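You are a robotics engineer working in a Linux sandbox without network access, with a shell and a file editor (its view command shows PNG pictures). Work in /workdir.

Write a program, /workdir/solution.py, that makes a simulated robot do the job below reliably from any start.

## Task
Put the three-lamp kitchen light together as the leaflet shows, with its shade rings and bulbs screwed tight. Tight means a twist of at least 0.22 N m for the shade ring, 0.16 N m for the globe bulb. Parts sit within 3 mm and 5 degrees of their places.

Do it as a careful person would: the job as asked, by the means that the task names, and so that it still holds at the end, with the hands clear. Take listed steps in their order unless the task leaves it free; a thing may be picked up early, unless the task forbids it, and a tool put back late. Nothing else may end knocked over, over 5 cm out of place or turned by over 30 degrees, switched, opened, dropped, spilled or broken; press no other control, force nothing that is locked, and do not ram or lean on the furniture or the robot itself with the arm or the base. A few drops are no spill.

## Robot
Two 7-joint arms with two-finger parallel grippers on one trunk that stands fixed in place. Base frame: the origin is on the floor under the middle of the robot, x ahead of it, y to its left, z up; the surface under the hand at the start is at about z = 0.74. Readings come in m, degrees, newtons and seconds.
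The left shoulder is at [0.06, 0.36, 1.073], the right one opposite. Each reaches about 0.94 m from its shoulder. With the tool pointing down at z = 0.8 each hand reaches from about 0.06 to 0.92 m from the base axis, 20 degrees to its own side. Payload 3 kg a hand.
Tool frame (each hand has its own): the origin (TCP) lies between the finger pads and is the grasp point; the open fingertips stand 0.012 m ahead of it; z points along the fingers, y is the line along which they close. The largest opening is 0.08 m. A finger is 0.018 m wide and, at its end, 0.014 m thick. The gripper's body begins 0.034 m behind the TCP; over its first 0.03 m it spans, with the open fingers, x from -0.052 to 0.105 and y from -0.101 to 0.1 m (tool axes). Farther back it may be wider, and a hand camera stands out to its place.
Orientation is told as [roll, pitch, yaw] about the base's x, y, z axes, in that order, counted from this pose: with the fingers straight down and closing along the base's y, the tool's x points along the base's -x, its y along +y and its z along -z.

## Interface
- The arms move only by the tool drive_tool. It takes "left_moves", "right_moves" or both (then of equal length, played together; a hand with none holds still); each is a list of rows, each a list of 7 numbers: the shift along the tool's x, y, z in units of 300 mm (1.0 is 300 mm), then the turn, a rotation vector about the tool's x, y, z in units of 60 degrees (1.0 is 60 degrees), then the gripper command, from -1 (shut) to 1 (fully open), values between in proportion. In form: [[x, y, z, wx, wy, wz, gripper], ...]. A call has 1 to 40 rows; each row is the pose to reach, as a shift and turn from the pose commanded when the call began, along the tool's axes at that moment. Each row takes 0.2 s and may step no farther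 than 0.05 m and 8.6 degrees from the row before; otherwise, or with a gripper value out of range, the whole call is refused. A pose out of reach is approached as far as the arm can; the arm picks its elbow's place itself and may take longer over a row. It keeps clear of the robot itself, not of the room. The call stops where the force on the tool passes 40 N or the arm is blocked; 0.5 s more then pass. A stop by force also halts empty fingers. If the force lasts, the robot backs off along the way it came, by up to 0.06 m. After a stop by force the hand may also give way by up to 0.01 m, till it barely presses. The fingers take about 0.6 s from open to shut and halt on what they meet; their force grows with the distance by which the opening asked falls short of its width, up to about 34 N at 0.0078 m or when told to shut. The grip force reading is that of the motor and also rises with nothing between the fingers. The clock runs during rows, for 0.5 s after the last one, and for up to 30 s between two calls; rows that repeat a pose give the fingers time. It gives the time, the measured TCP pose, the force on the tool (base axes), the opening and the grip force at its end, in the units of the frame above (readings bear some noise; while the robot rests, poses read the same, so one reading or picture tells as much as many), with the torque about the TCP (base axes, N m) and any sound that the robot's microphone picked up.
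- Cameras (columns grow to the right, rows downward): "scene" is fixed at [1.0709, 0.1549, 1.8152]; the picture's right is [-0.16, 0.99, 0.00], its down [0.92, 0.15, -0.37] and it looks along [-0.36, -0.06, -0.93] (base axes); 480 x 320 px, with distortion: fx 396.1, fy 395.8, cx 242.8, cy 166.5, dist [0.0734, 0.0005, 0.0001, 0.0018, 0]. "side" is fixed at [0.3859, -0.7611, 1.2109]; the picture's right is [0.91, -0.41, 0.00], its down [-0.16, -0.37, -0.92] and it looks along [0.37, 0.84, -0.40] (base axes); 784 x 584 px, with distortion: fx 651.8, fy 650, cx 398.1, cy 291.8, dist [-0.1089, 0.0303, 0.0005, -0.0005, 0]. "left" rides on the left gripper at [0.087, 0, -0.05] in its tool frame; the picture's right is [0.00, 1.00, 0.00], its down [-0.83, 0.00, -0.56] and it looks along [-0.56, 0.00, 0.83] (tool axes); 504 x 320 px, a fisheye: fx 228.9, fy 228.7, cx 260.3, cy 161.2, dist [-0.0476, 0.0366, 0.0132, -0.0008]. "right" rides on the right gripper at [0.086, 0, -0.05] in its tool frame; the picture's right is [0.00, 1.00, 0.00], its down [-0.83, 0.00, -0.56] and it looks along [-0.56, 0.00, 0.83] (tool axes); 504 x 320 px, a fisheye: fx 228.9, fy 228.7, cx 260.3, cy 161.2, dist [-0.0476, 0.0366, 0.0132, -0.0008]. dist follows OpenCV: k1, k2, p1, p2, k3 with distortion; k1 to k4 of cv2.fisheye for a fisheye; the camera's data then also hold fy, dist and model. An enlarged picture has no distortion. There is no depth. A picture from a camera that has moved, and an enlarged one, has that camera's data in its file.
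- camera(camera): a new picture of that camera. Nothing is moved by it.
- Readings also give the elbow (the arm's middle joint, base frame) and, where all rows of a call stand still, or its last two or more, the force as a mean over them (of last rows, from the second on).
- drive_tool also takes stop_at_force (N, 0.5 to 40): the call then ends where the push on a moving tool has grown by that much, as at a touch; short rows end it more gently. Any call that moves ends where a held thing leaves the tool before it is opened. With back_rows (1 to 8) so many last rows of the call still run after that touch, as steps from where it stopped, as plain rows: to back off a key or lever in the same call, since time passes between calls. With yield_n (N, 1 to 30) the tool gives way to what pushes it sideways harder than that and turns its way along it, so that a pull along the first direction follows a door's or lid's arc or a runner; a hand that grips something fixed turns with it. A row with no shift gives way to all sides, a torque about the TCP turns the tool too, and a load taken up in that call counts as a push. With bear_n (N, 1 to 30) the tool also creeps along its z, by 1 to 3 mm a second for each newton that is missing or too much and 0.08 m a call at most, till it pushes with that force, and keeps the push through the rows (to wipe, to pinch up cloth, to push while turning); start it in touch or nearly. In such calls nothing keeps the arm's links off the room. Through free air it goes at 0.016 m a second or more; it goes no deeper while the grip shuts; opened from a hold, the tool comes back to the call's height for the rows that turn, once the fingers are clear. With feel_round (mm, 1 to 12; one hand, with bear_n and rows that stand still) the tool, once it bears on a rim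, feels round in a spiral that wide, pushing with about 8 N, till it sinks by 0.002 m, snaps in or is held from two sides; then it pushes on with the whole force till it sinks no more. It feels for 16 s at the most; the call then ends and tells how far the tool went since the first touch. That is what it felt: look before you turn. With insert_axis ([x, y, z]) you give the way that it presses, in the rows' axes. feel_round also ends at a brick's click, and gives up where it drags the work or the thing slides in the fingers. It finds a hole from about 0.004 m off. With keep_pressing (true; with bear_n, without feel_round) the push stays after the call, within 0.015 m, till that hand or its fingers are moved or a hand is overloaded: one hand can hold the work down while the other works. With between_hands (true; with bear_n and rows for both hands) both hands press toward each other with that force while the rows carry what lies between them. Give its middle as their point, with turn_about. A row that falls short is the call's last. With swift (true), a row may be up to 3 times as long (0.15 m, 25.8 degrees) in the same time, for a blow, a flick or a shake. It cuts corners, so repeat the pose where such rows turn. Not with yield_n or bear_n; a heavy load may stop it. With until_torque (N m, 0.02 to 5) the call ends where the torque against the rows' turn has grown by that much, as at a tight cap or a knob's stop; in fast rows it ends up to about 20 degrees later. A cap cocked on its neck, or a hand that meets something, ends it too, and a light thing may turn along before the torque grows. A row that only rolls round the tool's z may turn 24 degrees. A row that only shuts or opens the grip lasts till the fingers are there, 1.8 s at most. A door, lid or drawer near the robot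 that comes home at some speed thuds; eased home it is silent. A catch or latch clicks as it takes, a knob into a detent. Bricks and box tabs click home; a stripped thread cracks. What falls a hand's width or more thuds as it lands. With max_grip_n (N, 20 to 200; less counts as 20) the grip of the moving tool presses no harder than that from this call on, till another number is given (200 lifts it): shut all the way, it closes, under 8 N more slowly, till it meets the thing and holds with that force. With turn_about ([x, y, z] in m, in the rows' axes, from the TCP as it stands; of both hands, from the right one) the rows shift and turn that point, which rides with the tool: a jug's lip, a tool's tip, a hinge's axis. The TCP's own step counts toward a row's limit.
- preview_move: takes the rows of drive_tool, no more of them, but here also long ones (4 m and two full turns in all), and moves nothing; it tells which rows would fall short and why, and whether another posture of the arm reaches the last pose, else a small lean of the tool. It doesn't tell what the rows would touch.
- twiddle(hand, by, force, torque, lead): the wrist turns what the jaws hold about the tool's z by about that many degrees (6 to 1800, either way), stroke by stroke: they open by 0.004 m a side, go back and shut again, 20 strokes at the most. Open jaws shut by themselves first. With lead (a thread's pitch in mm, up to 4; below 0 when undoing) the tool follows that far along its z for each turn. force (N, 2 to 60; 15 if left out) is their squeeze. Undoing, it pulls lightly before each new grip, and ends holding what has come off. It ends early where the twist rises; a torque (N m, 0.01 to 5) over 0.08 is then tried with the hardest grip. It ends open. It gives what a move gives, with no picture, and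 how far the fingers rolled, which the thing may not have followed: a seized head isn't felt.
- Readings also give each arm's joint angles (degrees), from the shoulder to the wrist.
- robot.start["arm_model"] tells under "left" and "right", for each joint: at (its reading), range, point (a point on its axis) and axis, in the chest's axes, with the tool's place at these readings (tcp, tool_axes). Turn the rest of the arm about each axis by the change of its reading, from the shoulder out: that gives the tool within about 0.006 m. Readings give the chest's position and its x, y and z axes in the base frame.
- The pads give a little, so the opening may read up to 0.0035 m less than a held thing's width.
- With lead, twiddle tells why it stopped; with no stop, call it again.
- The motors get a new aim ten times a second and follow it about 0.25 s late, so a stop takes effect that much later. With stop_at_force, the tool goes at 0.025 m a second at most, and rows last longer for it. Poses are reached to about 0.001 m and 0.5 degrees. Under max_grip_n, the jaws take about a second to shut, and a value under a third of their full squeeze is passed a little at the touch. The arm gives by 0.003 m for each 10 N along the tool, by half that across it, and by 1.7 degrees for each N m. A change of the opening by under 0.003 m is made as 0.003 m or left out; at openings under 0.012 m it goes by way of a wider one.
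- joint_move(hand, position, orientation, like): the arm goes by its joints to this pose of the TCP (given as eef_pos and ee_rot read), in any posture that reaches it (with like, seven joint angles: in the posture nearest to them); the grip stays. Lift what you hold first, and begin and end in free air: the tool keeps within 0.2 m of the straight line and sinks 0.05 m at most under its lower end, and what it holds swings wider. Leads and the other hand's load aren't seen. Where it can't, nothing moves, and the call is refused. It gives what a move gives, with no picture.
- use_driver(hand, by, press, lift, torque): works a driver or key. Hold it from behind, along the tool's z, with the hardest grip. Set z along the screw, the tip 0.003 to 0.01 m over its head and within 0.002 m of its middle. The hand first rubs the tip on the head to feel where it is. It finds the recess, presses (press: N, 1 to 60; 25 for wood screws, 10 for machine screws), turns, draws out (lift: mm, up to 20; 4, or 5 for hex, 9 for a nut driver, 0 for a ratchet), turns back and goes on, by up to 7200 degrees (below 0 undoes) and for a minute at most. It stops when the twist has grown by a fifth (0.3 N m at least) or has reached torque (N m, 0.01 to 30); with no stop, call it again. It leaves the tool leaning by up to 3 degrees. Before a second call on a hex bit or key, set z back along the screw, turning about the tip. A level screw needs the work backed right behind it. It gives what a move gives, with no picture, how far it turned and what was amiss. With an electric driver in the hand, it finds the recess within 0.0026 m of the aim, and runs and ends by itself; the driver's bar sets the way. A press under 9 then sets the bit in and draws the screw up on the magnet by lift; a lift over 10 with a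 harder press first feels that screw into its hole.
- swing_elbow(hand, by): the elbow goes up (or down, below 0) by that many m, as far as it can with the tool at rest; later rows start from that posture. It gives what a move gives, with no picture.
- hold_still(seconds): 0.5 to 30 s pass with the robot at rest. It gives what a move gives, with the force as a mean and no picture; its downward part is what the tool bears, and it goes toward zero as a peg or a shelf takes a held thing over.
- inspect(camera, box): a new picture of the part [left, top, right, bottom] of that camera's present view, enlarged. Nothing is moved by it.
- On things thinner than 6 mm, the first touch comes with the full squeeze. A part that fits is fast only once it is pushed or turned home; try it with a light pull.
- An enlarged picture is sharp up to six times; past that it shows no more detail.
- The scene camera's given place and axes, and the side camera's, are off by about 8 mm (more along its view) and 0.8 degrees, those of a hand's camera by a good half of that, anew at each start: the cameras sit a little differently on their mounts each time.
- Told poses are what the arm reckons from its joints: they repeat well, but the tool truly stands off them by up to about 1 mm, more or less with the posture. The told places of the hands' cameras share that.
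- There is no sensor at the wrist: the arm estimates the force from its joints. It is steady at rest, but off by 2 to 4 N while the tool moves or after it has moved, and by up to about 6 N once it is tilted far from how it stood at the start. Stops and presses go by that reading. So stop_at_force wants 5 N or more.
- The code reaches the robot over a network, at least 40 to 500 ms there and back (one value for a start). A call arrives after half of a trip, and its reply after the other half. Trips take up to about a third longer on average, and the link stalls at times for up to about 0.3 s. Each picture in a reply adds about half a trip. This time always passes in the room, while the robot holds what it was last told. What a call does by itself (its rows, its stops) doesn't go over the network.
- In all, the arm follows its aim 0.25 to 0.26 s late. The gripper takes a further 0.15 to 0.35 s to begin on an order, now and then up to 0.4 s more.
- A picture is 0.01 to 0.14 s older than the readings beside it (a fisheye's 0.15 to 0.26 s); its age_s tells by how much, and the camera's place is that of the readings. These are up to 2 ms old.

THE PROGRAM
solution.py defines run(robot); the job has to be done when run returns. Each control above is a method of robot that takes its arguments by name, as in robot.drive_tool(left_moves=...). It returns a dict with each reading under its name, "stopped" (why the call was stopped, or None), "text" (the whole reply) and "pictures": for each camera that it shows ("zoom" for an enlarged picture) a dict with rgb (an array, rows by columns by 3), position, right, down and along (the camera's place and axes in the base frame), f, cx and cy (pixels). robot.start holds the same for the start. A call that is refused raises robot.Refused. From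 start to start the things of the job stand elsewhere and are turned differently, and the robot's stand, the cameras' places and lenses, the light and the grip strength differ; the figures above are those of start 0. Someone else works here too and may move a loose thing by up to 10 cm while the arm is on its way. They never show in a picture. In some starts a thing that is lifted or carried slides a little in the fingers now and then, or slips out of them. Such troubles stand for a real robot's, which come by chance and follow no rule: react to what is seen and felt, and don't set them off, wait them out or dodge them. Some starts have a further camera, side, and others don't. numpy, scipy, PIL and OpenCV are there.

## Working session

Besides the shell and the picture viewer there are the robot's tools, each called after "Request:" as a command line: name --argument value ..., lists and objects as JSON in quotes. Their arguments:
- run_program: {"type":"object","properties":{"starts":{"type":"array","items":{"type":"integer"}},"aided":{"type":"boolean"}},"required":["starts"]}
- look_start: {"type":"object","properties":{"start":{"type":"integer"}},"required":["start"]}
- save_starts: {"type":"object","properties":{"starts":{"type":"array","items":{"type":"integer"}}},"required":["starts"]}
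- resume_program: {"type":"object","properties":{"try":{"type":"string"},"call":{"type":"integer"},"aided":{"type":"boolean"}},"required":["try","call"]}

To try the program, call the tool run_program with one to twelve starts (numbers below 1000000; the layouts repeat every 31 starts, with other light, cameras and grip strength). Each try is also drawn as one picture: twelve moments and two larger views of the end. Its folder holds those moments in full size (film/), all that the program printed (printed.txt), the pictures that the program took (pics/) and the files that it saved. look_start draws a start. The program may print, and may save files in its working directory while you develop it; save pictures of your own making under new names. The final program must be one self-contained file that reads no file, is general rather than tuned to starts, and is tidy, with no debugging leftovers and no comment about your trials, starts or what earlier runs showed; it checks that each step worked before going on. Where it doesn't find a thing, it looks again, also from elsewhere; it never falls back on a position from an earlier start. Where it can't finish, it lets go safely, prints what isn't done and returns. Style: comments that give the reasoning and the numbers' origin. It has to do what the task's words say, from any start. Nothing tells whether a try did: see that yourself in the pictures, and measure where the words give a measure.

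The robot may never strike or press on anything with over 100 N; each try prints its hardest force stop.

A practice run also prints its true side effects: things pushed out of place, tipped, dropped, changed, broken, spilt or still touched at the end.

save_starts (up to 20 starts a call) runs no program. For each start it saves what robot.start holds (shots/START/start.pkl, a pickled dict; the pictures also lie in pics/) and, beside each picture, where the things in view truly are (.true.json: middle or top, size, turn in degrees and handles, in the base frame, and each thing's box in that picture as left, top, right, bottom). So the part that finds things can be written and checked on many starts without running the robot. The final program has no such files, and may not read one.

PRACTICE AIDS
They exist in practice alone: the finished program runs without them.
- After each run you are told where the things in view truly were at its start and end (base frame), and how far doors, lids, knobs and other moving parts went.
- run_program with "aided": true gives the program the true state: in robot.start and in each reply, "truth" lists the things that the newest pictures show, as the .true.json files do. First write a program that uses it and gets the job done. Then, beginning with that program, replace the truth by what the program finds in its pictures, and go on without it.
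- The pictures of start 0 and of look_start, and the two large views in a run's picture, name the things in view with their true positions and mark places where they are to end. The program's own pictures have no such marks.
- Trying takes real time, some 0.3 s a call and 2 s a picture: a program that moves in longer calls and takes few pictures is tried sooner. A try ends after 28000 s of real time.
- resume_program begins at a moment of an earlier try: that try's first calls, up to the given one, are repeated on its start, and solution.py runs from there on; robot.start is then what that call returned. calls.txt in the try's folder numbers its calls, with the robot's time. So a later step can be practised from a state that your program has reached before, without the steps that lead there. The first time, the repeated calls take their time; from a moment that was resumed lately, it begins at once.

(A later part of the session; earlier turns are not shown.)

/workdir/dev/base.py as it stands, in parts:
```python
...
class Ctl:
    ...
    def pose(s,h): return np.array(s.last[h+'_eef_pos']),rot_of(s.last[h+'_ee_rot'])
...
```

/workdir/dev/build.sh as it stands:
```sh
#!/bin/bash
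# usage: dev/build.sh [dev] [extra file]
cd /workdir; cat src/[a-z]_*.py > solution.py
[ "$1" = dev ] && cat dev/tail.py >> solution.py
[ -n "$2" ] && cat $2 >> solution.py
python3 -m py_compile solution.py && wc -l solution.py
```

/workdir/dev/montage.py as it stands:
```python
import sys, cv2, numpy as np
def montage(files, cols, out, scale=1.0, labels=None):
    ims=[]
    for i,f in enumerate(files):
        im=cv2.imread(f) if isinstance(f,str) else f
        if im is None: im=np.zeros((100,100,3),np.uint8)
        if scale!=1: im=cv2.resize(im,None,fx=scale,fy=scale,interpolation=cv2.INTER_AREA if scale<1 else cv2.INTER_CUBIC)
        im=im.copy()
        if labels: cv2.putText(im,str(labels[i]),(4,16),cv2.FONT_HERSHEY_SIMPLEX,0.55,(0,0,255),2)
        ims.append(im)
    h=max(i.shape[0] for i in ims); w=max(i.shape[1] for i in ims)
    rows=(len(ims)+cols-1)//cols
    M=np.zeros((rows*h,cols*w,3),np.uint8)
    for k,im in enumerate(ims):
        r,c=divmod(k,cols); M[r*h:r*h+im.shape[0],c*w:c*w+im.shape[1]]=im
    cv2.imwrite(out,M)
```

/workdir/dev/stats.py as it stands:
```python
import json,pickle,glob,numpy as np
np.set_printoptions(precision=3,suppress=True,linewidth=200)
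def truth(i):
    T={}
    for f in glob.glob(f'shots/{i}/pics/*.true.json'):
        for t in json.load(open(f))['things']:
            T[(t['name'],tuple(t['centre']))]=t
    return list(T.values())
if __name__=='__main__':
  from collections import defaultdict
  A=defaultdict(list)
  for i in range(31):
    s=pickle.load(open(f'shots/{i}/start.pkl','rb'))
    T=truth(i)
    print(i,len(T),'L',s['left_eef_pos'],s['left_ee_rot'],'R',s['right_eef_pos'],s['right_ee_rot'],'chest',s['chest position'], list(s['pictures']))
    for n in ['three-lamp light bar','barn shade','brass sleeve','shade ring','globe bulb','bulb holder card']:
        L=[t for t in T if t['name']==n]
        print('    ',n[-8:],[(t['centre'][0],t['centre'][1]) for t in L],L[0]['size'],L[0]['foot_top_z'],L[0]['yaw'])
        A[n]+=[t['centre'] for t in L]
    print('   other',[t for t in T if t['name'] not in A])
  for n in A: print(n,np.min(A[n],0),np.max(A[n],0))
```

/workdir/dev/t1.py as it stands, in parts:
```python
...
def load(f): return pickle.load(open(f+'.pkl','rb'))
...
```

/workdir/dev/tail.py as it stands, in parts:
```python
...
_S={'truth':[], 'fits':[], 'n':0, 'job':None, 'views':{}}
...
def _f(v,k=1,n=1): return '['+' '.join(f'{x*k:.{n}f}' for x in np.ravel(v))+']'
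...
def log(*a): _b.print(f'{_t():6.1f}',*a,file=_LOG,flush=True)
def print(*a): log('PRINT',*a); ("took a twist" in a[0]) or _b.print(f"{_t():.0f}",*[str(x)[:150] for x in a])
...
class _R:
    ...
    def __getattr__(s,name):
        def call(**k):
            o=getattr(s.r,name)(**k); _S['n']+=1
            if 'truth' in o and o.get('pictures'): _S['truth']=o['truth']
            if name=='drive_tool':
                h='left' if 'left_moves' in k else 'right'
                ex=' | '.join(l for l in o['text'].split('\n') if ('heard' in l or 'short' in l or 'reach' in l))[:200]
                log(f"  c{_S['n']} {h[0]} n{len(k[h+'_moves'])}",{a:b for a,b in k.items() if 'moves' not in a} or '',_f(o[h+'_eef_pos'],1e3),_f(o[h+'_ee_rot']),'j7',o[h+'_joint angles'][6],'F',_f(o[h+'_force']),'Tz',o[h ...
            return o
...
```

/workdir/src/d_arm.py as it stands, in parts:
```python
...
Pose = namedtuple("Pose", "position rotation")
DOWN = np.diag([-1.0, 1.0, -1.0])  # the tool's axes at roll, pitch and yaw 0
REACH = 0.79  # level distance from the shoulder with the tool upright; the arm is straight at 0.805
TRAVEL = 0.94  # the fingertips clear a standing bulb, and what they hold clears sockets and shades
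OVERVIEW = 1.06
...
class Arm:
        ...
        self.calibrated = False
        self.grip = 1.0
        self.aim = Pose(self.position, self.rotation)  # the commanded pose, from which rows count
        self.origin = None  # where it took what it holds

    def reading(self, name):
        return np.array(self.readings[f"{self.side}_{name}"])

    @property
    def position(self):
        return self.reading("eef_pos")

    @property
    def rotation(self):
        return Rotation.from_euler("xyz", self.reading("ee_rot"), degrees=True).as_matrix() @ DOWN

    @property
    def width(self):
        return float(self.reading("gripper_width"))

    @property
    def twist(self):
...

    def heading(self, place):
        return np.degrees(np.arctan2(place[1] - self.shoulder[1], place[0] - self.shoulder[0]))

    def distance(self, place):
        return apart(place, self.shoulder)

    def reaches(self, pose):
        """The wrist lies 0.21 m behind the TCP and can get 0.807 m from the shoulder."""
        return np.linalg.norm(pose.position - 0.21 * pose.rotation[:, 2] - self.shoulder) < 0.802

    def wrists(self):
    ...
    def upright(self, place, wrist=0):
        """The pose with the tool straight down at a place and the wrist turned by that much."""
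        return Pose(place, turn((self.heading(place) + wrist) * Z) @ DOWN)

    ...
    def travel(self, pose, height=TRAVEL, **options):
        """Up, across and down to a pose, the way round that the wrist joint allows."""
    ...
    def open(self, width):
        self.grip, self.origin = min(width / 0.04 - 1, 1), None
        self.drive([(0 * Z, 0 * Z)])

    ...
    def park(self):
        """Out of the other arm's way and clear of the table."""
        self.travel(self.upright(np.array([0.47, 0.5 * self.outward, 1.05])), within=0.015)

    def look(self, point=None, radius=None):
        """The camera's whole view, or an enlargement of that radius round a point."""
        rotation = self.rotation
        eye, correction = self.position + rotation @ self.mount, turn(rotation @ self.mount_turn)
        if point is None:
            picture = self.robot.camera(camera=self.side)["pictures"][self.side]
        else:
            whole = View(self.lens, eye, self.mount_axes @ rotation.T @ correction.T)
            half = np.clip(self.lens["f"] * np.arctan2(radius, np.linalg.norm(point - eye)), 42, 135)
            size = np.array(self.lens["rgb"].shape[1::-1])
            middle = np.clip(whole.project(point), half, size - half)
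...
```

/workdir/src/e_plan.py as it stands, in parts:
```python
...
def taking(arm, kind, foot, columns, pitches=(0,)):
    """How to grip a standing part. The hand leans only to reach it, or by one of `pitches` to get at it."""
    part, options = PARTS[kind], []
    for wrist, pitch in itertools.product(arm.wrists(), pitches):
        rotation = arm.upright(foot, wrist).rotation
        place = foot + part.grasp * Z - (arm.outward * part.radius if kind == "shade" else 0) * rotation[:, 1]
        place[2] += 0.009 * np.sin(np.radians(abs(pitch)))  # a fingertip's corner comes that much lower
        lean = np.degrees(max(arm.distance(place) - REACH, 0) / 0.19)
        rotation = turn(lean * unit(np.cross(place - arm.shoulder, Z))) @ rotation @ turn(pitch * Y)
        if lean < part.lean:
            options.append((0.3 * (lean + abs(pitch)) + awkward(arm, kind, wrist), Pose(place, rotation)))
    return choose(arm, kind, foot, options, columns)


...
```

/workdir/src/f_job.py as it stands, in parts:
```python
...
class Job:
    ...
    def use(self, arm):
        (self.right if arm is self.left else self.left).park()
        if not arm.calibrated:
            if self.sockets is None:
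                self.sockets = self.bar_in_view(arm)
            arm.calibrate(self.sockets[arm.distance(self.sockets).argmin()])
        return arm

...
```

```bash
cd /workdir; ls runs/017_start30; grep -n "PRINT\|joint 1\|> " runs/017_start30/log.txt | cut -c1-220 | sed -n 1,140p
```

```text
calls.txt
dbg.pkl
film
film.png
log.txt
pics
printed.txt
solution.py
1:   0.0 > locate_bar
4:   4.9 > calibrate [793 260 845]
25:  28.6 > survey
41:  36.3 > place_bar
42:  36.3 > take left socket[789 96 845]
49:  51.0 > locate_bar
55:  54.4 > install sleeve 2
56:  54.4 > take left sleeve[648 188 740]
62:  65.1 > put_on left sleeve[-0 -0 26] 2
69:  75.1 > look_at_socket left sleeve 2
71:  76.9  fit sleeve v50 <genexpr> sup 0.64 d [-0.8 0.6 7.7] ax [1.9 -1.1] dT[-0.5 0.6 -1.8] tilt 0
72:  76.9  fit sleeve v50 <genexpr> sup 0.72 d [0.2 -0.1 -0.0] ax [-0.1 0.1] dT[-0.1 0.4 -0.5] tilt 0
73:  76.9  fit sleeve v50 <genexpr> sup 0.54 d [0.2 -0.1 -3.4] ax [-0.3 0.2] dT[-0.2 0.4 5.1] tilt 0
74:  76.9 > install sleeve 1
75:  76.9 > take left sleeve[610 340 740]
80:  86.7 > put_on left sleeve[0 -1 26] 1
87:  97.0 > look_at_socket left sleeve 1
89:  98.8  fit sleeve v61 <genexpr> sup 0.50 d [-1.6 0.3 5.6] ax [3.3 -1.3] dT[-0.2 0.5 -2.9] tilt 0
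90:  98.8  fit sleeve v61 <genexpr> sup 0.70 d [-0.5 -0.2 -0.1] ax [-0.1 0.3] dT[-0.2 0.5 0.4] tilt 0
91:  98.8  fit sleeve v61 <genexpr> sup 0.52 d [-1.7 0.4 -5.8] ax [2.0 -1.1] dT[-0.7 0.7 3.7] tilt 0
92:  98.8 > install sleeve 0
93:  98.8 > take left sleeve[620 272 740]
98: 107.9 > put_on left sleeve[0 -0 25] 0
105: 117.7 > look_at_socket left sleeve 0
107: 119.5  fit sleeve v72 <genexpr> sup 0.48 d [-1.4 -0.3 4.3] ax [4.3 -0.4] dT[-0.1 0.1 -4.2] tilt 0
108: 119.5  fit sleeve v72 <genexpr> sup 0.70 d [-0.4 -0.3 -0.2] ax [0.0 0.1] dT[-0.5 0.2 0.3] tilt 0
109: 119.5  fit sleeve v72 <genexpr> sup 0.51 d [-2.3 -0.5 -6.4] ax [4.3 0.3] dT[-1.1 0.1 3.0] tilt 0
110: 119.5 > free_rings
111: 119.5 > install shade 2
112: 119.5 > take right shade[926 -282 740]
114: 123.8 > calibrate [750 -16 845]
132: 149.6 PRINT Setback: the shade is no longer where it was
133: 149.6 > let_go
135: 150.7 > locate_bar
144: 160.8 > survey
157: 168.6 > install shade 2
158: 168.6 > take right shade[830 -278 740]
166: 184.9 > put_on right shade[0 -73 36] 2
175: 197.8 > look_at_socket right shade 2
177: 199.3  fit shade v120 <genexpr> sup 0.47 d [-0.0 0.5 8.3] ax [-0.3 0.2] dT[-0.3 0.8 -0.7] tilt 0
178: 199.3  fit shade v120 <genexpr> sup 0.53 d [0.2 -0.4 0.1] ax [-0.4 0.3] dT[-0.0 -0.1 0.1] tilt 0
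179: 199.3  fit shade v120 <genexpr> sup 0.54 d [0.0 -1.6 -7.5] ax [0.1 1.4] dT[-0.1 -0.9 1.5] tilt 0
180: 199.3 > install shade 1
181: 199.3 > take left shade[658 482 740]
190: 214.5 > put_on left shade[-1 72 35] 1
197: 224.9 > look_at_socket left shade 1
199: 226.5  fit shade v136 <genexpr> sup 0.44 d [1.6 -1.1 6.5] ax [-0.5 0.7] dT[1.5 -0.9 -2.5] tilt 0
200: 226.5  fit shade v136 <genexpr> sup 0.47 d [1.2 -0.2 -1.5] ax [0.1 0.4] dT[1.3 -0.1 -1.5] tilt 0
201: 226.5  fit shade v136 <genexpr> sup 0.53 d [-0.8 1.0 -8.8] ax [0.3 -0.7] dT[-0.7 0.8 0.2] tilt 0
202: 226.5 > install shade 0
203: 226.5 > take left shade[862 500 740]
210: 237.3 > put_on left shade[1 73 35] 0
217: 247.1 > look_at_socket left shade 0
219: 248.7  fit shade v150 <genexpr> sup 0.44 d [0.1 -0.1 7.6] ax [0.2 0.7] dT[1.1 -0.2 -1.4] tilt 0
220: 248.7  fit shade v150 <genexpr> sup 0.52 d [-1.2 0.5 -0.6] ax [0.1 0.1] dT[-0.2 0.2 -0.6] tilt 0
221: 248.7  fit shade v150 <genexpr> sup 0.48 d [-1.6 0.7 -8.9] ax [0.7 0.2] dT[-0.4 0.4 0.1] tilt 0
222: 248.7 > install ring 2
223: 248.7 > take left ring[638 -96 740]
231: 262.9 > put_on left ring[-1 -0 15] 2
238: 272.0 > screw left ring 2 -0.003
263: 327.2 > tighten left ring
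275: 339.9 > tighten left ring
284: 348.4 PRINT The right ring took a twist of 0.74 N m.
285: 348.4 > look_at_socket left ring 2
287: 350.0  fit ring v207 <genexpr> sup 0.82 d [0.0 -0.5 -1.6] ax [-0.2 0.2] dT[0.3 -0.6 0.4] tilt 0
288: 350.0  fit ring v207 <genexpr> sup 0.52 d [-0.4 -2.3 -8.6] ax [1.8 3.1] dT[0.1 -2.0 2.4] tilt 0
289: 350.0  fit ring v207 <genexpr> sup 0.20 d [0.2 -0.8 -2.2] ax [-3.7 -1.1] dT[-0.1 -1.1 17.8] tilt 0
290: 350.0 > install ring 1
291: 350.0 > take left ring[636 110 740]
297: 360.8 > put_on left ring[-0 -1 15] 1
304: 369.4 > screw left ring 1 -0.003
327: 423.3 > tighten left ring
337: 433.0 PRINT The middle ring took a twist of 0.60 N m.
338: 433.0 > look_at_socket left ring 1
340: 434.6  fit ring v250 <genexpr> sup 0.77 d [-0.2 -0.1 -1.6] ax [0.2 0.6] dT[-0.0 0.1 0.4] tilt 0
341: 434.6  fit ring v250 <genexpr> sup 0.35 d [-1.0 -3.6 -2.8] ax [-2.0 -1.0] dT[-1.1 -3.6 8.2] tilt 0
342: 434.6  fit ring v250 <genexpr> sup 0.23 d [0.1 0.3 -3.7] ax [-1.5 -1.1] dT[-0.0 0.3 16.3] tilt 0
343: 434.6 > install ring 0
344: 434.6 > take left ring[596 0 740]
350: 446.2 > put_on left ring[-1 -0 14] 0
357: 454.9 > screw left ring 0 -0.003
380: 506.3 > tighten left ring
384: 510.3 PRINT The left ring took a twist of 0.77 N m.
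385: 510.3 > look_at_socket left ring 0
387: 511.9  fit ring v287 <genexpr> sup 0.85 d [-0.1 -0.3 -1.6] ax [-0.4 0.5] dT[0.3 -0.1 0.4] tilt 0
388: 511.9  fit ring v287 <genexpr> sup 0.71 d [0.1 -1.6 -9.4] ax [0.2 1.3] dT[0.6 -1.3 1.6] tilt 0
389: 511.9  fit ring v287 <genexpr> sup 0.22 d [-0.4 -0.3 -2.6] ax [0.3 -2.1] dT[0.2 -0.5 17.4] tilt 0
390: 511.9 > install bulb 0
391: 511.9 > take left bulb[708 -228 744]
399: 525.7 > put_on left bulb[21 -10 48] 0
421: 538.4 > screw left bulb 0 -0.011
444: 587.8 > tighten left bulb
452: 595.2 PRINT The left bulb took a twist of 0.90 N m.
453: 595.2 > look_at_socket left bulb 0
455: 597.0  fit bulb v332 <genexpr> sup 0.71 d [-1.7 1.9 -1.9] ax [1.6 -2.1] dT[-1.1 0.6 -0.5] tilt 0
456: 597.0  fit bulb v332 <genexpr> sup 0.74 d [-0.7 2.2 -10.9] ax [0.5 -2.4] dT[-0.9 0.7 -0.4] tilt 0
457: 597.0  fit bulb v332 <genexpr> sup 0.37 d [-0.3 -6.2 -5.8] ax [1.5 -0.4] dT[0.2 -6.5 13.7] tilt 0
458: 597.0 > install bulb 1
459: 597.0 > take right bulb[706 -294 744]
466: 611.1 > put_on right bulb[0 0 54] 2
467: 611.1   c339 r n16  [744.0 -53.9 939.8] [0.0 0.1 30.3] j7 20.5 F [0.1 -0.8 0.2] Tz 0.07 w 47.0 23.0  right hand out of reach, approached as far as the arm can: row 14 (row 14: joint 1 at its end (1 is at the shoulde
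468: 614.7   c340 r n5  [743.9 -53.9 940.2] [0.1 0.0 30.4] j7 20.5 F [0.1 -0.8 0.3] Tz 0.05 w 47.0 22.5  right hand out of reach, approached as far as the arm can: row 1 (row 1: joint 1 at its end (1 is at the shoulder);
469: 615.5   c341 r n5  [743.9 -52.9 940.3] [0.1 0.0 29.9] j7 21.0 F [0.1 -1.0 0.3] Tz 0.08 w 47.0 22.7  right hand out of reach, approached as far as the arm can: row 1 (row 1: joint 1 at its end (1 is at the shoulder);
470: 616.2 PRINT Setback: the right arm does not get to its aim
471: 616.2 > let_go
475: 623.0 > survey
483: 637.7 > install bulb 1
484: 637.7 > take right bulb[706 -294 744]
492: 654.6 > put_on right bulb[-0 0 53] 2
493: 654.6   c359 r n16  [743.2 -52.5 940.5] [0.0 0.0 30.1] j7 20.9 F [1.1 1.1 -0.3] Tz 0.11 w 47.0 21.7  right hand out of reach, approached as far as the arm can: row 14 (row 14: joint 1 at its end (1 is at the shoulde
494: 658.1   c360 r n5  [743.2 -52.9 940.7] [0.0 -0.1 30.2] j7 20.9 F [0.8 1.0 -0.2] Tz 0.1 w 47.0 21.9  right hand out of reach, approached as far as the arm can: row 1 (row 1: joint 1 at its end (1 is at the shoulder);
495: 658.9   c361 r n5  [742.2 -52.1 940.6] [0.0 -0.1 30.2] j7 21.1 F [0.2 1.0 -0.6] Tz 0.06 w 47.0 21.6  right hand out of reach, approached as far as the arm can: row 1 (row 1: joint 1 at its end (1 is at the shoulder)
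496: 659.7 PRINT Setback: the right arm does not get to its aim
497: 659.7 > let_go
501: 666.5 > survey
509: 681.1 > install bulb 1
510: 681.1 > take right bulb[706 -294 744]
518: 697.9 > put_on right bulb[-0 1 54] 2
519: 697.9   c379 r n16  [743.2 -53.8 939.5] [-0.2 -0.1 29.9] j7 21.3 F [-0.5 1.2 0.1] Tz 0.11 w 47.0 21.1  right hand out of reach, approached as far as the arm can: row 14 (row 14: joint 1 at its end (1 is at the shoul
520: 701.5   c380 r n5  [743.1 -53.3 939.6] [-0.2 -0.1 30.0] j7 21.2 F [-0.3 1.4 0.0] Tz 0.09 w 47.0 22.0  right hand out of reach, approached as far as the arm can: row 1 (row 1: joint 1 at its end (1 is at the shoulder
521: 702.3   c381 r n5  [743.1 -53.3 939.4] [-0.2 -0.1 30.0] j7 21.2 F [-0.1 1.3 -0.4] Tz 0.08 w 47.0 21.8  right hand out of reach, approached as far as the arm can: row 1 (row 1: joint 1 at its end (1 is at the shoulde
522: 703.0 PRINT Setback: the right arm does not get to its aim
523: 703.0 > let_go
527: 709.8 > survey
535: 724.4 > install bulb 1
536: 724.4 > take right bulb[704 -292 744]
544: 741.0 > put_on right bulb[-0 0 53] 2
545: 741.0   c399 r n16  [744.1 -54.2 940.9] [0.2 0.0 30.9] j7 19.8 F [0.7 1.3 0.4] Tz -0.03 w 47.0 21.8  right hand out of reach, approached as far as the arm can: row 14 (row 14: joint 1 at its end (1 is at the shoulde
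546: 744.5   c400 r n5  [743.9 -53.9 940.8] [0.2 -0.1 30.9] j7 19.8 F [1.0 1.5 0.7] Tz -0.04 w 47.0 21.6  right hand out of reach, approached as far as the arm can: row 1 (row 1: joint 1 at its end (1 is at the shoulder)
547: 745.3   c401 r n5  [744.0 -53.8 940.7] [0.3 0.0 30.9] j7 20.0 F [0.9 1.4 0.5] Tz -0.1 w 47.0 21.9  right hand out of reach, approached as far as the arm can: row 1 (row 1: joint 1 at its end (1 is at the shoulder); 
548: 746.0 PRINT Setback: the right arm does not get to its aim
549: 746.0 > let_go
553: 752.6 > survey
561: 767.6 > install bulb 1
562: 767.6 > take right bulb[704 -290 744]
569: 783.1 > put_on right bulb[-1 -0 53] 2
570: 783.1   c418 r n16  [741.7 -51.0 939.9] [-0.2 -0.3 30.1] j7 21.4 F [0.1 1.3 0.0] Tz 0.01 w 47.0 21.0  right hand out of reach, approached as far as the arm can: row 14 (row 14: joint 1 at its end (1 is at the should
571: 786.6   c419 r n5  [741.7 -51.1 939.8] [-0.1 -0.3 30.1] j7 21.4 F [0.0 1.3 -0.1] Tz 0.0 w 47.0 21.7  right hand out of reach, approached as far as the arm can: row 1 (row 1: joint 1 at its end (1 is at the shoulder)
572: 787.4   c420 r n5  [741.7 -51.1 939.8] [-0.1 -0.3 30.1] j7 21.4 F [0.0 1.3 -0.1] Tz 0.0 w 47.0 21.7  right hand out of reach, approached as far as the arm can: row 1 (row 1: joint 1 at its end (1 is at the shoulder)
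573: 788.2 PRINT Setback: the right arm does not get to its aim
```

```bash
cd /workdir; python3 -c "
import pickle,numpy as np
s=pickle.load(open('shots/0/start.pkl','rb'))
for side in ('left','right'):
    m=s['arm_model'][side]
    for k,v in m.items(): print(side,k,v)
print([k for k in s['arm_model']])
for n in range(0,31,3):
    s=pickle.load(open(f'shots/{n}/start.pkl','rb'))
    print(n,s['left_eef_pos'],s['left_joint angles'],s['right_eef_pos'],s['right_joint angles'])
"; cat dev/base.py | head -60
```

```text
left at [4.46, 4.66, 2.29, 121.07, -0.22, 54.25, 6.88]
left range [[-164.0, 164.0], [-99.0, 99.0], [-164.0, 164.0], [6.0, 174.0], [-164.0, 164.0], [-33.0, 179.0], [-209.0, 119.0]]
left point [[0.06, 0.36, 0.0], [0.06, 0.36, 0.0], [0.0856, 0.358, 0.315], [0.1672, 0.3483, 0.3083], [0.5246, 0.3055, 0.151], [0.5246, 0.3055, 0.151], [0.612, 0.295, 0.0441]]
left axis [[0.0, 0.0, -1.0], [0.0778, 0.997, 0.0], [-0.0809, 0.0063, -0.9967], [0.1175, 0.9931, -0.0032], [-0.806, 0.0973, 0.5839], [0.1197, 0.9928, -0.0001], [-0.0004, 0.0002, 1.0]]
left slides [False, False, False, False, False, False, False]
left tcp [0.612, 0.2949, -0.0559]
left tool_axes [[-1.0, -0.0001, -0.0004], [-0.0001, 1.0, -0.0002], [0.0004, -0.0002, -1.0]]
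right at [6.93, -11.3, 6.48, 127.03, 1.4, 64.22, 12.64]
right range [[-164.0, 164.0], [-99.0, 99.0], [-164.0, 164.0], [6.0, 174.0], [-164.0, 164.0], [-33.0, 179.0], [-209.0, 119.0]]
right point [[0.06, -0.36, 0.0], [0.06, -0.36, 0.0], [-0.0015, -0.3675, 0.3099], [0.0772, -0.3485, 0.3259], [0.4491, -0.2629, 0.2331], [0.4491, -0.2629, 0.2331], [0.535, -0.2436, 0.1261]]
right axis [[0.0, 0.0, 1.0], [-0.1206, 0.9927, 0.0], [-0.1945, -0.0236, 0.9806], [-0.2296, 0.973, -0.0221], [0.8785, 0.1974, -0.4351], [-0.2193, 0.9757, -0.0001], [-0.0002, -0.0001, -1.0]]
right slides [False, False, False, False, False, False, False]
right tcp [0.5349, -0.2436, 0.0261]
right tool_axes [[-1.0, -0.0004, 0.0002], [-0.0004, 1.0, -0.0001], [-0.0002, -0.0001, -1.0]]
['left', 'right']
0 [0.6121, 0.2947, 1.0171] [4.5, 4.7, 2.3, 121.1, -0.2, 54.3, 6.9] [0.535, -0.2437, 1.0991] [6.9, -11.3, 6.5, 127.0, 1.4, 64.2, 12.6]
3 [0.5021, 0.2301, 1.064] [8.2, -14.5, 7.8, 135.6, 2.3, 58.8, 14.6] [0.5058, -0.1787, 1.0768] [16.0, -11.6, 5.8, 130.7, 1.2, 60.8, 21.0]
6 [0.6184, 0.1895, 1.0464] [11.4, 7.5, 5.8, 112.8, -0.9, 59.8, 17.6] [0.5631, -0.2991, 0.9997] [4.1, -1.8, 2.8, 132.0, 0.1, 49.9, 6.8]
9 [0.6173, 0.3191, 1.0009] [5.3, 6.3, -1.2, 121.5, 0.2, 52.1, 4.1] [0.4514, -0.2443, 1.0831] [10.0, -25.1, 6.0, 142.4, 2.9, 62.6, 14.1]
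12 [0.6414, 0.2777, 1.002] [5.2, 10.8, 3.0, 115.2, -0.7, 54.1, 8.5] [0.6279, -0.2531, 1.0713] [5.8, 5.2, 5.0, 112.0, -0.5, 62.9, 11.0]
15 [0.6285, 0.2011, 1.0261] [11.2, 9.7, 4.7, 112.9, -0.9, 57.4, 16.3] [0.5577, -0.2622, 1.0456] [5.7, -5.2, 5.4, 128.6, 0.6, 56.6, 10.7]
18 [0.4892, 0.2268, 1.0454] [8.0, -15.3, 8.9, 139.3, 2.8, 55.9, 15.0] [0.504, -0.2471, 0.9983] [8.6, -9.7, 5.6, 141.3, 1.1, 48.4, 13.2]
21 [0.4751, 0.1971, 0.995] [14.1, -11.5, 7.3, 143.6, 2.0, 47.8, 19.9] [0.5327, -0.2971, 1.1006] [3.1, -13.4, 4.2, 129.0, 1.1, 64.4, 6.7]
24 [0.4863, 0.2466, 1.0082] [7.9, -13.7, 6.9, 143.7, 2.1, 49.9, 13.3] [0.5943, -0.2539, 1.0939] [6.3, -1.4, 4.9, 116.8, 0.1, 64.6, 11.2]
27 [0.631, 0.241, 0.9947] [7.2, 10.7, 4.7, 116.6, -1.1, 52.7, 12.5] [0.5167, -0.2435, 1.0508] [7.4, -11.7, 6.7, 134.8, 1.7, 56.9, 13.0]
30 [0.5148, 0.1403, 1.0351] [20.6, -5.0, 5.1, 129.9, 0.5, 55.0, 25.4] [0.6187, -0.2203, 1.0349] [9.7, 6.7, 4.5, 115.6, -0.6, 57.7, 14.5]
import numpy as np, cv2, json, pickle, time
from scipy.spatial.transform import Rotation as Rot
R0=np.diag([-1.,1.,-1.])
def rot_of(rpy): return Rot.from_euler('xyz',rpy,degrees=True).as_matrix()@R0
def rpy_of(R): return Rot.from_matrix(R@R0).as_euler('xyz',degrees=True)
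class Ctl:
    def __init__(s,robot):
        s.r=robot; s.last=dict(robot.start); s.g={h:np.clip(robot.start[h+'_gripper_width']/0.04-1,-1,1) for h in('left','right')}
        s.n=0
    def up(s,o):
        s.last.update(o); return o
    def pose(s,h): return np.array(s.last[h+'_eef_pos']),rot_of(s.last[h+'_ee_rot'])
    def rows(s,h,p,R=None,g=None,step=0.03,astep=7,hold=0):
        p0,Ra=s.pose(h)
        if R is None: R=Ra
        if g is None: g=s.g[h]
        d=Ra.T@(np.array(p)-p0); w=Rot.from_matrix(Ra.T@R).as_rotvec(degrees=True)
        n=int(max(1,np.ceil(np.linalg.norm(d)/step),np.ceil(np.linalg.norm(w)/astep)))
        return [[*(d*k/n/0.3),*(w*k/n/60),float(g)] for k in list(range(1,n+1))+[n]*hold]
    def move(s,h,p,R=None,g=None,step=0.03,astep=7,hold=0,**kw):
        while True:
            rows=s.rows(h,p,R,g,step,astep,hold)
            if g is not None: s.g[h]=g
            o=s.up(s.r.drive_tool(**{h+'_moves':rows[:40]},**kw))
            if len(rows)<=40 or o['stopped']: return o
    def grip(s,h,g,n=1,**kw):
        s.g[h]=g
        return s.up(s.r.drive_tool(**{h+'_moves':[[0,0,0,0,0,0,g]]*n},**kw))
    def show(s,tag,h,o=None):
        o=o or s.last
        print(tag,'t',o.get('time'),o.get(h+'_eef_pos'),o.get(h+'_ee_rot'),'F',o.get(h+'_force'),'T',o.get(h+'_ft_torque'),'w',o.get(h+'_gripper_width'),o.get(h+'_finger_force'),'STOP' if o.get('stopped') else '',(o.get('stopped') or '')[:90])
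    def save(s,name,pic):
        cv2.imwrite(name+'.png',pic['rgb'][...,::-1])
        pickle.dump((pic,{k:v for k,v in s.last.items() if k!='pictures'}),open(name+'.pkl','wb'))
def things(o,name): return [t for t in o['truth'] if t['name']==name] if isinstance(o['truth'],list) else [t for t in o['truth']['things'] if t['name']==name]
def project(p,P):
    P=np.atleast_2d(P)-p['position']; M=np.array([p['right'],p['down'],p['along']]); q=P@M.T
    x,y=q[:,0]/q[:,2],q[:,1]/q[:,2]; fy=p.get('fy',p['f'])
    if p.get('model')=='fisheye':
        r=np.hypot(q[:,0],q[:,1])+1e-12; th=np.arctan2(r,q[:,2]); k=p['dist']
        td=th*(1+k[0]*th**2+k[1]*th**4+k[2]*th**6+k[3]*th**8); x,y=q[:,0]/r*td,q[:,1]/r*td
    elif p.get('model')=='radial':
        k1,k2,p1,p2,k3=p['dist']; r2=x*x+y*y; g=1+k1*r2+k2*r2**2+k3*r2**3
        x,y=x*g+2*p1*x*y+p2*(r2+2*x*x),y*g+p1*(r2+2*y*y)+2*p2*x*y
    return np.c_[p['cx']+p['f']*x,p['cy']+fy*y]
def campose(c,h):
    s=c.r.start; p=dict(s['pictures'][h]); p0=np.array(s[h+'_eef_pos']); Ra=rot_of(s[h+'_ee_rot']); p1,Rb=c.pose(h); D=Rb@Ra.T
    p['position']=p1+D@(p['position']-p0)
    for k in('right','down','along'): p[k]=D@p[k]
    return p
def zoom(c,cam,P,rad,name=None):
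    p=campose(c,cam) if cam in('left','right') else c.r.start['pictures'][cam]
    u=project(p,P)[0]; half=max(p['f']*rad/np.linalg.norm(np.array(P)-p['position']),20); H,W=p['rgb'].shape[:2]
    box=[int(max(0,u[0]-half)),int(max(0,u[1]-half)),int(min(W,u[0]+half)),int(min(H,u[1]+half))]
    o=c.r.inspect(camera=cam,box=box)
    if name: c.save(name,o['pictures']['zoom'])
    if 'truth' in o: c.truth=o['truth']
    return o
def tr(c,name,near):
    L=[t for t in c.truth if t['name']==name]
```

```bash
cd /workdir; cat dev/t6.py; cat dev/ld.py; cat > dev/t8.py <<'E'
import json,glob,numpy as np,pickle
for n in range(31):
    T={}
    for f in glob.glob(f'shots/{n}/pics/*.true.json'):
        d=json.load(open(f)); d=d['things'] if isinstance(d,dict) else d
        for t in d:
            if t['name']=='globe bulb': T[tuple(np.round(t['centre'],3))]=1
    s=pickle.load(open(f'shots/{n}/start.pkl','rb'))
    sh=np.array(s['chest position'])+np.array(s['chest axes']).T@s['arm_model']['left']['point'][0]
    out=[]
    for c in T:
        d=np.hypot(*(np.array(c)-sh)[:2]); a=np.radians(np.arange(0,60))
        r=.207*np.sin(a)+.088*np.cos(a)+np.sqrt(.713**2-(sh[2]-.7975-.207*np.cos(a)+.088*np.sin(a))**2)
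        out.append((round(d,3),round(float(np.interp(d,r,np.degrees(a),right=99)))))
    print(n,np.round(sh,3),sorted(out))
E
python3 dev/t8.py
```

```text
import sys,pickle,time; sys.path.insert(0,'dev')
exec(open('solution.py').read().split('# ======== DEV')[0])
from stats import truth
N={'brass sleeve':'sleeve','shade ring':'ring','barn shade':'shade','globe bulb':'bulb'}
class Rb: pass
def sim(i,seed=0):
    rng=np.random.default_rng(seed+i)
    r=Rb(); r.start=pickle.load(open(f'shots/{i}/start.pkl','rb')); J=Job(r); out=[]
    T=truth(i); b=[t for t in T if t['name'].startswith('three')][0]; a=np.radians(b['yaw']); u=-np.array([np.cos(a),np.sin(a),0])
    J.sockets=sockets_of(np.array(b['centre']),u)
    J.loose=[Thing(N[t['name']],at(np.array(t['centre'])+rng.normal(0,.002,3),t['foot_top_z'][0])) for t in T if t['name'] in N]
    J.card=[[*t.foot[:2],.046,.764] for t in J.things('bulb')]; J.front=.546
    J.strange=np.ones(GRID.shape[:2])
    for t in T:
        if t['name'] not in N and not t['name'].startswith(('three','bulb hol','leaf')): J.strange=np.minimum(J.strange,np.maximum(apart(GRID,t['centre'])-max(t['size'][:2])/2,0))
    def take(arm,th):
        c=taking(arm,th.kind,th.foot,J.columns(th),PITCHES)
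        if c.pose is None: raise Setback('no room '+th.kind)
        lean=angle(-c.pose.rotation[:,2],Z)
        out.append(f"{arm.side[0].upper()}{th.kind[:2]}{c.room*1e3:.0f}"+(f'/{lean:.0f}' if lean>1 else ''))
        if th in J.loose: J.loose.remove(th)
        return Held(th.kind,c.pose.rotation.T@(th.foot-c.pose.position),c.pose.rotation.T@Z)
    def put_down(arm,held,spot):
        c=placing(arm,held,spot,J.columns())
        if c.pose is None: raise Setback('no room down')
        out.append(f'>aside{c.room*1e3:.0f}'); J.loose.append(Thing(held.kind,spot)); return J.loose[-1]
    def put_on(arm,held,k):
        c=placing(arm,held,J.sockets[k]+PARTS[held.kind].seat*Z,J.columns())
        if c.pose is None: raise Setback('no room on '+held.kind)
        if c.room<.015: out.append(f'>on{c.room*1e3:.0f}')
    J.take,J.put_down,J.put_on=take,put_down,put_on
    try:
        if not max(J.left.distance(J.sockets).max(), J.right.distance(J.sockets[RIGHT])) < REACH + 0.003:
            goal=plan_bar(J.sockets,J.loose,J.card,J.strange,[J.left.shoulder,J.right.shoulder])
            J.clear_away([t for t in J.things("sleeve")+J.things("ring") if swept_gaps(t.foot[None],J.sockets,goal[None])[0,0]<PARTS[t.kind].radius+.008 or J.room_at(t.kind,t.foot,bar_columns(goal))<.005],goal,())
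            take(J.left,Thing('socket',J.sockets[MIDDLE])); J.sockets=goal+[*rng.normal(0,.0015,2),0]
        for kind in STEPS:
            if kind=='shade': J.free_rings()
            out.append('|')
            for k in (LEFT,MIDDLE,RIGHT) if kind=='bulb' else (RIGHT,MIDDLE,LEFT):
                arm,held=J.fetch(kind,k); put_on(arm,held,k); J.done[kind].add(k)
    except Setback as e: out.append('FAIL '+str(e))
    return ' '.join(out)
def f(i):
    t=time.time(); s=sim(i,int(sys.argv[1]) if len(sys.argv)>1 else 0); return f'{i} {time.time()-t:.0f}s {s}'
if __name__=='__main__':
    from multiprocessing import Pool
    for l in Pool(6).imap(f,range(31)): print(l)
import sys,pickle,time,glob; sys.path.insert(0,'dev')
exec(open('solution.py').read().split('# ======== DEV')[0])
from montage import montage
np.set_printoptions(precision=1,suppress=True,linewidth=200)
NM={'sleeve':'brass sleeve','ring':'shade ring','shade':'barn shade','bulb':'globe bulb'}
def dbg(d): return pickle.load(open(d+'/dbg.pkl','rb'))
def view(d,D,n):
    v=D['views'][n]; F=[f for f in sorted(glob.glob(f'{d}/pics/*.png'),key=lambda f:int(f.split('/')[-1].split('_')[0])) if '/000_' not in f]; assert len(F)==len(D['views']); f=F[sorted(D['views']).index(n)]
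    return View(dict(v['lens'],rgb=cv2.imread(f)[...,::-1]),v['eye'],v['axes'])
def tr(D,n,kind,p):
    L=[t for t in D['views'][n]['truth'] if t['name']==NM[kind]]
    return min(L,key=lambda t:np.linalg.norm(p-t['centre'])) if L else None
def draw(v,kind,f,big=1):
    im=np.ascontiguousarray(v.lens['rgb'][...,::-1])
    if big!=1: im=cv2.resize(im,None,fx=big,fy=big,interpolation=cv2.INTER_CUBIC)
    if f is None: return im
    P,_=outline(SHAPES[kind],f.foot,f.axis,v.eye)
    for u in v.project(P): cv2.circle(im,tuple(np.rint(((u+.5)*big-.5)*16).astype(int).tolist()),20,(0,0,255),-1,cv2.LINE_AA,4)
    for u in f.pixels: cv2.circle(im,tuple(np.rint(((u+.5)*big-.5)*16).astype(int).tolist()),14,(0,255,0),-1,cv2.LINE_AA,4)
    return im
0 [0.06  0.36  1.073] [(np.float64(0.853), 18), (np.float64(0.892), 40), (np.float64(0.934), 99)]
1 [0.06  0.36  1.073] [(np.float64(0.834), 11), (np.float64(0.853), 18), (np.float64(0.877), 29)]
2 [0.06  0.36  1.073] [(np.float64(0.842), 14), (np.float64(0.896), 99), (np.float64(0.951), 99)]
3 [0.06  0.36  1.073] [(np.float64(0.778), 0), (np.float64(0.822), 7), (np.float64(0.868), 25)]
4 [0.06  0.36  1.073] [(np.float64(0.747), 0), (np.float64(0.792), 0), (np.float64(0.84), 13)]
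5 [0.06  0.36  1.073] [(np.float64(0.759), 0), (np.float64(0.809), 3), (np.float64(0.862), 22)]
6 [0.06  0.36  1.073] [(np.float64(0.827), 9), (np.float64(0.854), 19), (np.float64(0.885), 34)]
7 [0.06  0.36  1.073] [(np.float64(0.81), 4), (np.float64(0.849), 17), (np.float64(0.893), 99)]
8 [0.06  0.36  1.073] [(np.float64(0.786), 0), (np.float64(0.845), 15), (np.float64(0.905), 99)]
9 [0.06  0.36  1.073] [(np.float64(0.827), 9), (np.float64(0.856), 19), (np.float64(0.888), 36)]
10 [0.06  0.36  1.073] [(np.float64(0.804), 2), (np.float64(0.839), 13), (np.float64(0.876), 29)]
11 [0.06  0.36  1.073] [(np.float64(0.807), 3), (np.float64(0.833), 11), (np.float64(0.864), 23)]
12 [0.06  0.36  1.073] [(np.float64(0.792), 0), (np.float64(0.833), 11), (np.float64(0.877), 29)]
13 [0.06  0.36  1.073] [(np.float64(0.804), 2), (np.float64(0.835), 12), (np.float64(0.871), 26)]
14 [0.06  0.36  1.073] [(np.float64(0.771), 0), (np.float64(0.83), 10), (np.float64(0.89), 38)]
15 [0.06  0.36  1.073] [(np.float64(0.819), 6), (np.float64(0.872), 26), (np.float64(0.926), 99)]
16 [0.06  0.36  1.073] [(np.float64(0.807), 3), (np.float64(0.853), 18), (np.float64(0.902), 99)]
17 [0.06  0.36  1.073] [(np.float64(0.818), 6), (np.float64(0.871), 26), (np.float64(0.926), 99)]
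18 [0.06  0.36  1.073] [(np.float64(0.813), 5), (np.float64(0.857), 20), (np.float64(0.904), 99)]
19 [0.06  0.36  1.073] [(np.float64(0.787), 0), (np.float64(0.845), 15), (np.float64(0.903), 99)]
20 [0.06  0.36  1.073] [(np.float64(0.783), 0), (np.float64(0.814), 5), (np.float64(0.848), 16)]
21 [0.06  0.36  1.073] [(np.float64(0.8), 1), (np.float64(0.847), 16), (np.float64(0.895), 99)]
22 [0.06  0.36  1.073] [(np.float64(0.76), 0), (np.float64(0.806), 2), (np.float64(0.853), 18)]
23 [0.06  0.36  1.073] [(np.float64(0.85), 17), (np.float64(0.886), 35), (np.float64(0.925), 99)]
24 [0.06  0.36  1.073] [(np.float64(0.788), 0), (np.float64(0.849), 17), (np.float64(0.911), 99)]
25 [0.06  0.36  1.073] [(np.float64(0.789), 0), (np.float64(0.84), 13), (np.float64(0.892), 40)]
26 [0.06  0.36  1.073] [(np.float64(0.799), 0), (np.float64(0.834), 11), (np.float64(0.872), 26)]
27 [0.06  0.36  1.073] [(np.float64(0.776), 0), (np.float64(0.832), 11), (np.float64(0.891), 39)]
28 [0.06  0.36  1.073] [(np.float64(0.817), 6), (np.float64(0.846), 16), (np.float64(0.88), 31)]
29 [0.06  0.36  1.073] [(np.float64(0.774), 0), (np.float64(0.836), 12), (np.float64(0.898), 99)]
30 [0.06  0.36  1.073] [(np.float64(0.875), 28), (np.float64(0.917), 99), (np.float64(0.962), 99)]
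```

```bash
cd /workdir; python3 - <<'E'
import re
p='src/d_arm.py'; s=open(p).read()
s=s.replace('''REACH = 0.79  # level distance from the shoulder with the tool upright; the arm is straight at 0.805
''','''# From the arm's model: the wrist's middle lies 0.207 m behind the TCP and 0.088 m off the tool's axis,
# and the arm is straight with the wrist 0.719 m from the shoulder.
HAND_LENGTH, HAND_OFFSET, ARM_LENGTH = 0.207, 0.088, 0.719
REACH = 0.79  # level distance from the shoulder with the tool upright; 0.01 m short of the straight arm
''')
s=s.replace('''        """The wrist lies 0.21 m behind the TCP and can get 0.807 m from the shoulder."""
        return np.linalg.norm(pose.position - 0.21 * pose.rotation[:, 2] - self.shoulder) < 0.802
''','''        x, y, z = pose.rotation.T @ (pose.position - self.shoulder)
        return np.hypot(np.hypot(x, y) - HAND_OFFSET, z - HAND_LENGTH) < ARM_LENGTH - 0.003

    def lean(self, place):
        """By how many degrees the fingers have to point outward to get to a place, with 7 mm to spare."""
        span, hand = np.linalg.norm(place - self.shoulder), np.hypot(HAND_LENGTH, HAND_OFFSET)
        bend = np.arccos(min((span ** 2 + hand ** 2 - (ARM_LENGTH - 0.007) ** 2) / (2 * span * hand), 1))
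        slope = np.arcsin((self.shoulder[2] - place[2]) / span)
        return max(np.degrees(np.arctan2(HAND_LENGTH, HAND_OFFSET) - slope - bend), 0)
''')
s=s.replace('''        self.travel(self.upright(np.array([0.47, 0.5 * self.outward, 1.05])), within=0.015)
''','''        self.travel(self.upright(np.array([0.47, 0.5 * self.outward, 1.05])), within=0.015)
        if self.wound:
            _, second, _, fourth, _, sixth, _ = self.reading("joint angles")
            like = [-self.outward * self.heading(self.position), second, 0, fourth, 0, sixth, 0]
            try:
                self.readings.update(self.robot.joint_move(
                    hand=self.side, position=self.position.tolist(), orientation=self.reading("ee_rot").tolist(),
                    like=[float(joint) for joint in like]))
            except self.robot.Refused:
                print(f"The {self.side} arm stays in its posture.")
            self.aim = Pose(self.position, self.rotation)
''')
s=s.replace('''    def heading(self, place):''','''    @property
    def wound(self):
        """Joints 1 and 3 nearly share an axis, and in time wind up against each other to their stops."""
        return abs(self.reading("joint angles")[2]) > 40

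    def heading(self, place):''')
open(p,'w').write(s)
p='src/e_plan.py'; s=open(p).read()
s=s.replace("lean = np.degrees(max(arm.distance(place) - REACH, 0) / 0.19)","lean = arm.lean(place)")
open(p,'w').write(s)
p='src/f_job.py'; s=open(p).read()
s=s.replace('''        (self.right if arm is self.left else self.left).park()
''','''        (self.right if arm is self.left else self.left).park()
        if arm.wound:
            arm.park()
''')
open(p,'w').write(s)
p='dev/tail.py'; s=open(p).read()
s=s.replace("'j7',o[h+'_joint angles'][6]","'J',_f(o[h+'_joint angles'],1,0)")
s=s.replace('''            return o
        return call''','''            if name=='joint_move':
                h=k['hand']; log(f"  c{_S['n']} JOINT {h}",k,_f(o[h+'_eef_pos'],1e3),_f(o[h+'_ee_rot']),'J',_f(o[h+'_joint angles'],1,0),o['stopped'],o['text'][:200].replace('\\n',' | '))
            return o
        return call''')
open(p,'w').write(s)
E
dev/build.sh dev; python3 dev/t6.py
```

```text
1225 solution.py
0 3s Lso20 | Lsl20 Lsl20 Lsl20 Lri15 >aside20 | Rsh20 Lsh20 Lsh20 | Rri13 Lri14 Lri15 | Lbu20/20 Rbu20 Lbu20 Rbu20
1 3s Lso20/2 | Lsl20 Lsl20 Lsl20 Lri20 >aside20 | Rsh20 Lsh20 Lsh20/5 | Lri17 Lri16 Lri20 | Lbu20/11 Lbu20/18 Rbu20
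2 5s Lso20 | Lsl20 Lsl20 Lsl20 Lri10/12 >aside20 Lri20 >aside20 | Rsh20 Lsh20 Lsh20 | Lri18 Lri15 Lri20 | Lbu20/14 Rbu20 Lbu20 Rbu20
3 4s Lso20 | Lsl20 Lsl20 Lsl20 Lri17 >aside20 | Rsh20 Lsh20 Lsh20 | Lri19 Lri9 Lri11 | Lbu20 Lbu20/8 Rbu20
4 5s Lso20/2 | Lsl20 Lsl20 Lsl20 Lri6 >aside20 Lri18 >aside20 | Rsh20 Lsh20 Lsh20 | Lri20 Lri20 Lri19 | Lbu20 Lbu20 Rbu20
5 5s Lso20 | Lsl20 Lsl20 Lsl20 Lri11 >aside20 Lri12/12 >aside20 | Rsh20 Lsh20 Lsh20 | Rri15 Lri17 Lri19 | Lbu20 Lbu20/4 Rbu20
6 3s Lsl13 >aside20 Lso20 | Lsl20 Lsl20 Lsl20 | Rsh20 Lsh20 Lsh20/6 | Lri10 Lri20 Lri20 | Lbu20/9 Lbu20/18 Rbu20
7 8s Lri20 >aside20 Lso20 | Lsl20 Lsl20 Lsl20 Lri20 >aside20 | Rsh19 Lsh20 Lsh20 | Lri15 Lri20 Lri20 | Lbu14/4 Lbu20/17 Rbu20
8 8s Lsl20 >aside20 Lri20 >aside20 Lso20/1 | Lsl20 Lsl20 Lsl20 Lri20 >aside20 | Rsh20 Lsh20 Lsh20 | Lri18 Lri20 Lri20 | Rbu10 Lbu20 Lbu20/17 Rbu20
9 5s Lso20 | Lsl20 Lsl20 Lsl20 Lri18 >aside20 Lri19 >aside20 | Rsh20 Lsh20 Lsh20/3 | Lri17 Lri15 Lri19 | Lbu20/10 Lbu20/19 Rbu20
10 2s Lso20 | Lsl20 Lsl20 Lsl20 | Rsh20 Lsh20 Lsh20 | Rri10 Lri15 Lri13 | Lbu20/2 Lbu20/13 Rbu20
11 3s Lso20 | Lsl20 Lsl20 Lsl20 Lri10 >aside20 | Rsh20 Lsh20 Lsh20 | Lri9 Lri20 Lri20 | Lbu20/2 Lbu20/11 Rbu20
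12 6s Lri20 >aside20 Lso20 | Lsl20 Lsl20 Lsl20 Lri8/12 >aside20 Lri20 >aside19 | Rsh20 Lsh20 Lsh20 | Lri16 Lri19 Lri17 | Lbu15 Lbu20/11 Rbu20
13 4s Lso20 | Lsl20 Lsl20 Lsl20 Lri16 >aside20 Lri20 >aside20 | Rsh20 Lsh20 Lsh20 | Lri9 Lri14 Lri20 | Lbu20/2 Lbu20/13 Rbu20
14 6s Lso20 | Lsl20 Lsl20 Lsl20 Lri14 >aside20 Lri20 >aside20 | Rsh20 Lsh20 Lsh20 | Lri20 Lri16 Lri19 | Lbu20 Lbu20/9 Rbu20
15 3s Lso20/2 | Lsl20 Lsl20 Lsl20 Lri8 >aside20 | Rsh20 Lsh20 Lsh20 | Lri17 Lri17 Lri20 | Lbu20/6 Lbu20/27 Rbu20
16 4s Lri5 >aside20 Lso20 | Lsl20 Lsl20 Lsl20 | Rsh20 Lsh20 Lsh20 | Lri20 Lri16 Lri18 | Lbu12/3 Lbu20/17 Rbu20
17 4s Lso20 | Lsl20 Lsl20 Lsl20 Lri20 >aside20 Lri8 >aside20 | Rsh20 Lsh20 Lsh20 | Lri18 Lri16 Lri18 | Lbu20/7 Lbu20/30 Rbu20
18 4s Lso20 | Lsl14 Lsl20 Lsl20 Lri7 >aside20 | Rsh20 Lsh20 Lsh20/3 | Lri16 Lri12 Lri20 | Lbu20/5 Lbu20/21 Rbu20
19 5s Lso20 | Lsl19 Lsl20 Lsl20 Lri20 >aside20 Lri20 >aside20 | Rsh20 Lsh20 Lsh20/2 | Rri15 Lri14 Lri14 | Lbu20 Lbu20/16 Rbu20
20 6s Lso20 | Lsl20 Lsl20 Lsl20 Lri20 >aside20 Lri13 >aside20 | Rsh20 Lsh20 Lsh20 | Rri20 Lri20 Lri20 | Lbu20 Lbu20/5 Rbu20
21 5s Lri20 >aside20 Lso20 | Lsl20 Lsl20 Lsl20 Lri20 >aside20 | Rsh20 Lsh20 Lsh20 | Lri15 Lri17 Lri18 | Lbu9/1 Lbu20/17 Rbu20
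22 7s Lri20 >aside20 Lso20 | Lsl20 Lsl20 Lsl20 | Rsh20 Lsh20 Lsh20/4 | Lri20 Lri20 Lri20 | Lbu20 Lbu20/3 Rbu20
23 5s Lso20 | Lsl20 Lsl20 Lsl20 Lri20 >aside20 Lri20 >aside20 | Rsh20 Lsh20 Lsh20 | Rri9 Lri15 Lri18 | Lbu19/17 Rbu20 Lbu20 Rbu20
24 4s Lso20 | Lsl20 Lsl20 Lsl20 Lri20 >aside20 | Rsh20 Lsh20 Lsh20 | Rri20 Lri20 Lri20 | Lbu20 Lbu20/17 Rbu20
25 5s Lri16 >aside20 Lso20 | Lsl20 Lsl20 Lsl20 Lri20 >aside20 Lri20 >aside20 | Rsh20 Lsh20 Lsh20 | Lri14 Lri20 Lri20 | Lbu20 Lbu20/13 Rbu20
26 4s Lso20 | Lsl20 Lsl20 Lsl20 Lri20 >aside20 | Rsh20 Lsh20 Lsh20 | Lri20 Lri20 Lri19 | Lbu17/1 Lbu20/9 Rbu20
27 4s Lso20 | Lsl20 Lsl20 Lsl20 Lri20 >aside20 | Rsh20 Lsh20 Lsh20 | Rri3 Lri20 Lri20 | Lbu20 Lbu20/12 Rbu20
28 4s Lri20 >aside20 Lso20 | Lsl20 Lsl20 Lsl20 Lri6 >aside20 | Rsh20 Lsh20 Lsh20/7 | Lri18 Lri20 Lri14 | Lbu20/5 Lbu20/15 Rbu20
29 3s Lso20 | Lsl20 Lsl20 Lsl20 Lri20 >aside20 | Rsh20 Lsh20 Lsh20 | Rri6 Lri19 Lri20 | Lbu20 Lbu20/12 Rbu20
30 2s Lso20 | Lsl20 Lsl20 Lsl20 | Rsh20/2 Lsh20 Lsh20 | Rri15 Lri20 Lri20 | Lbu20/27 Rbu20 Lbu20 Rbu20
```

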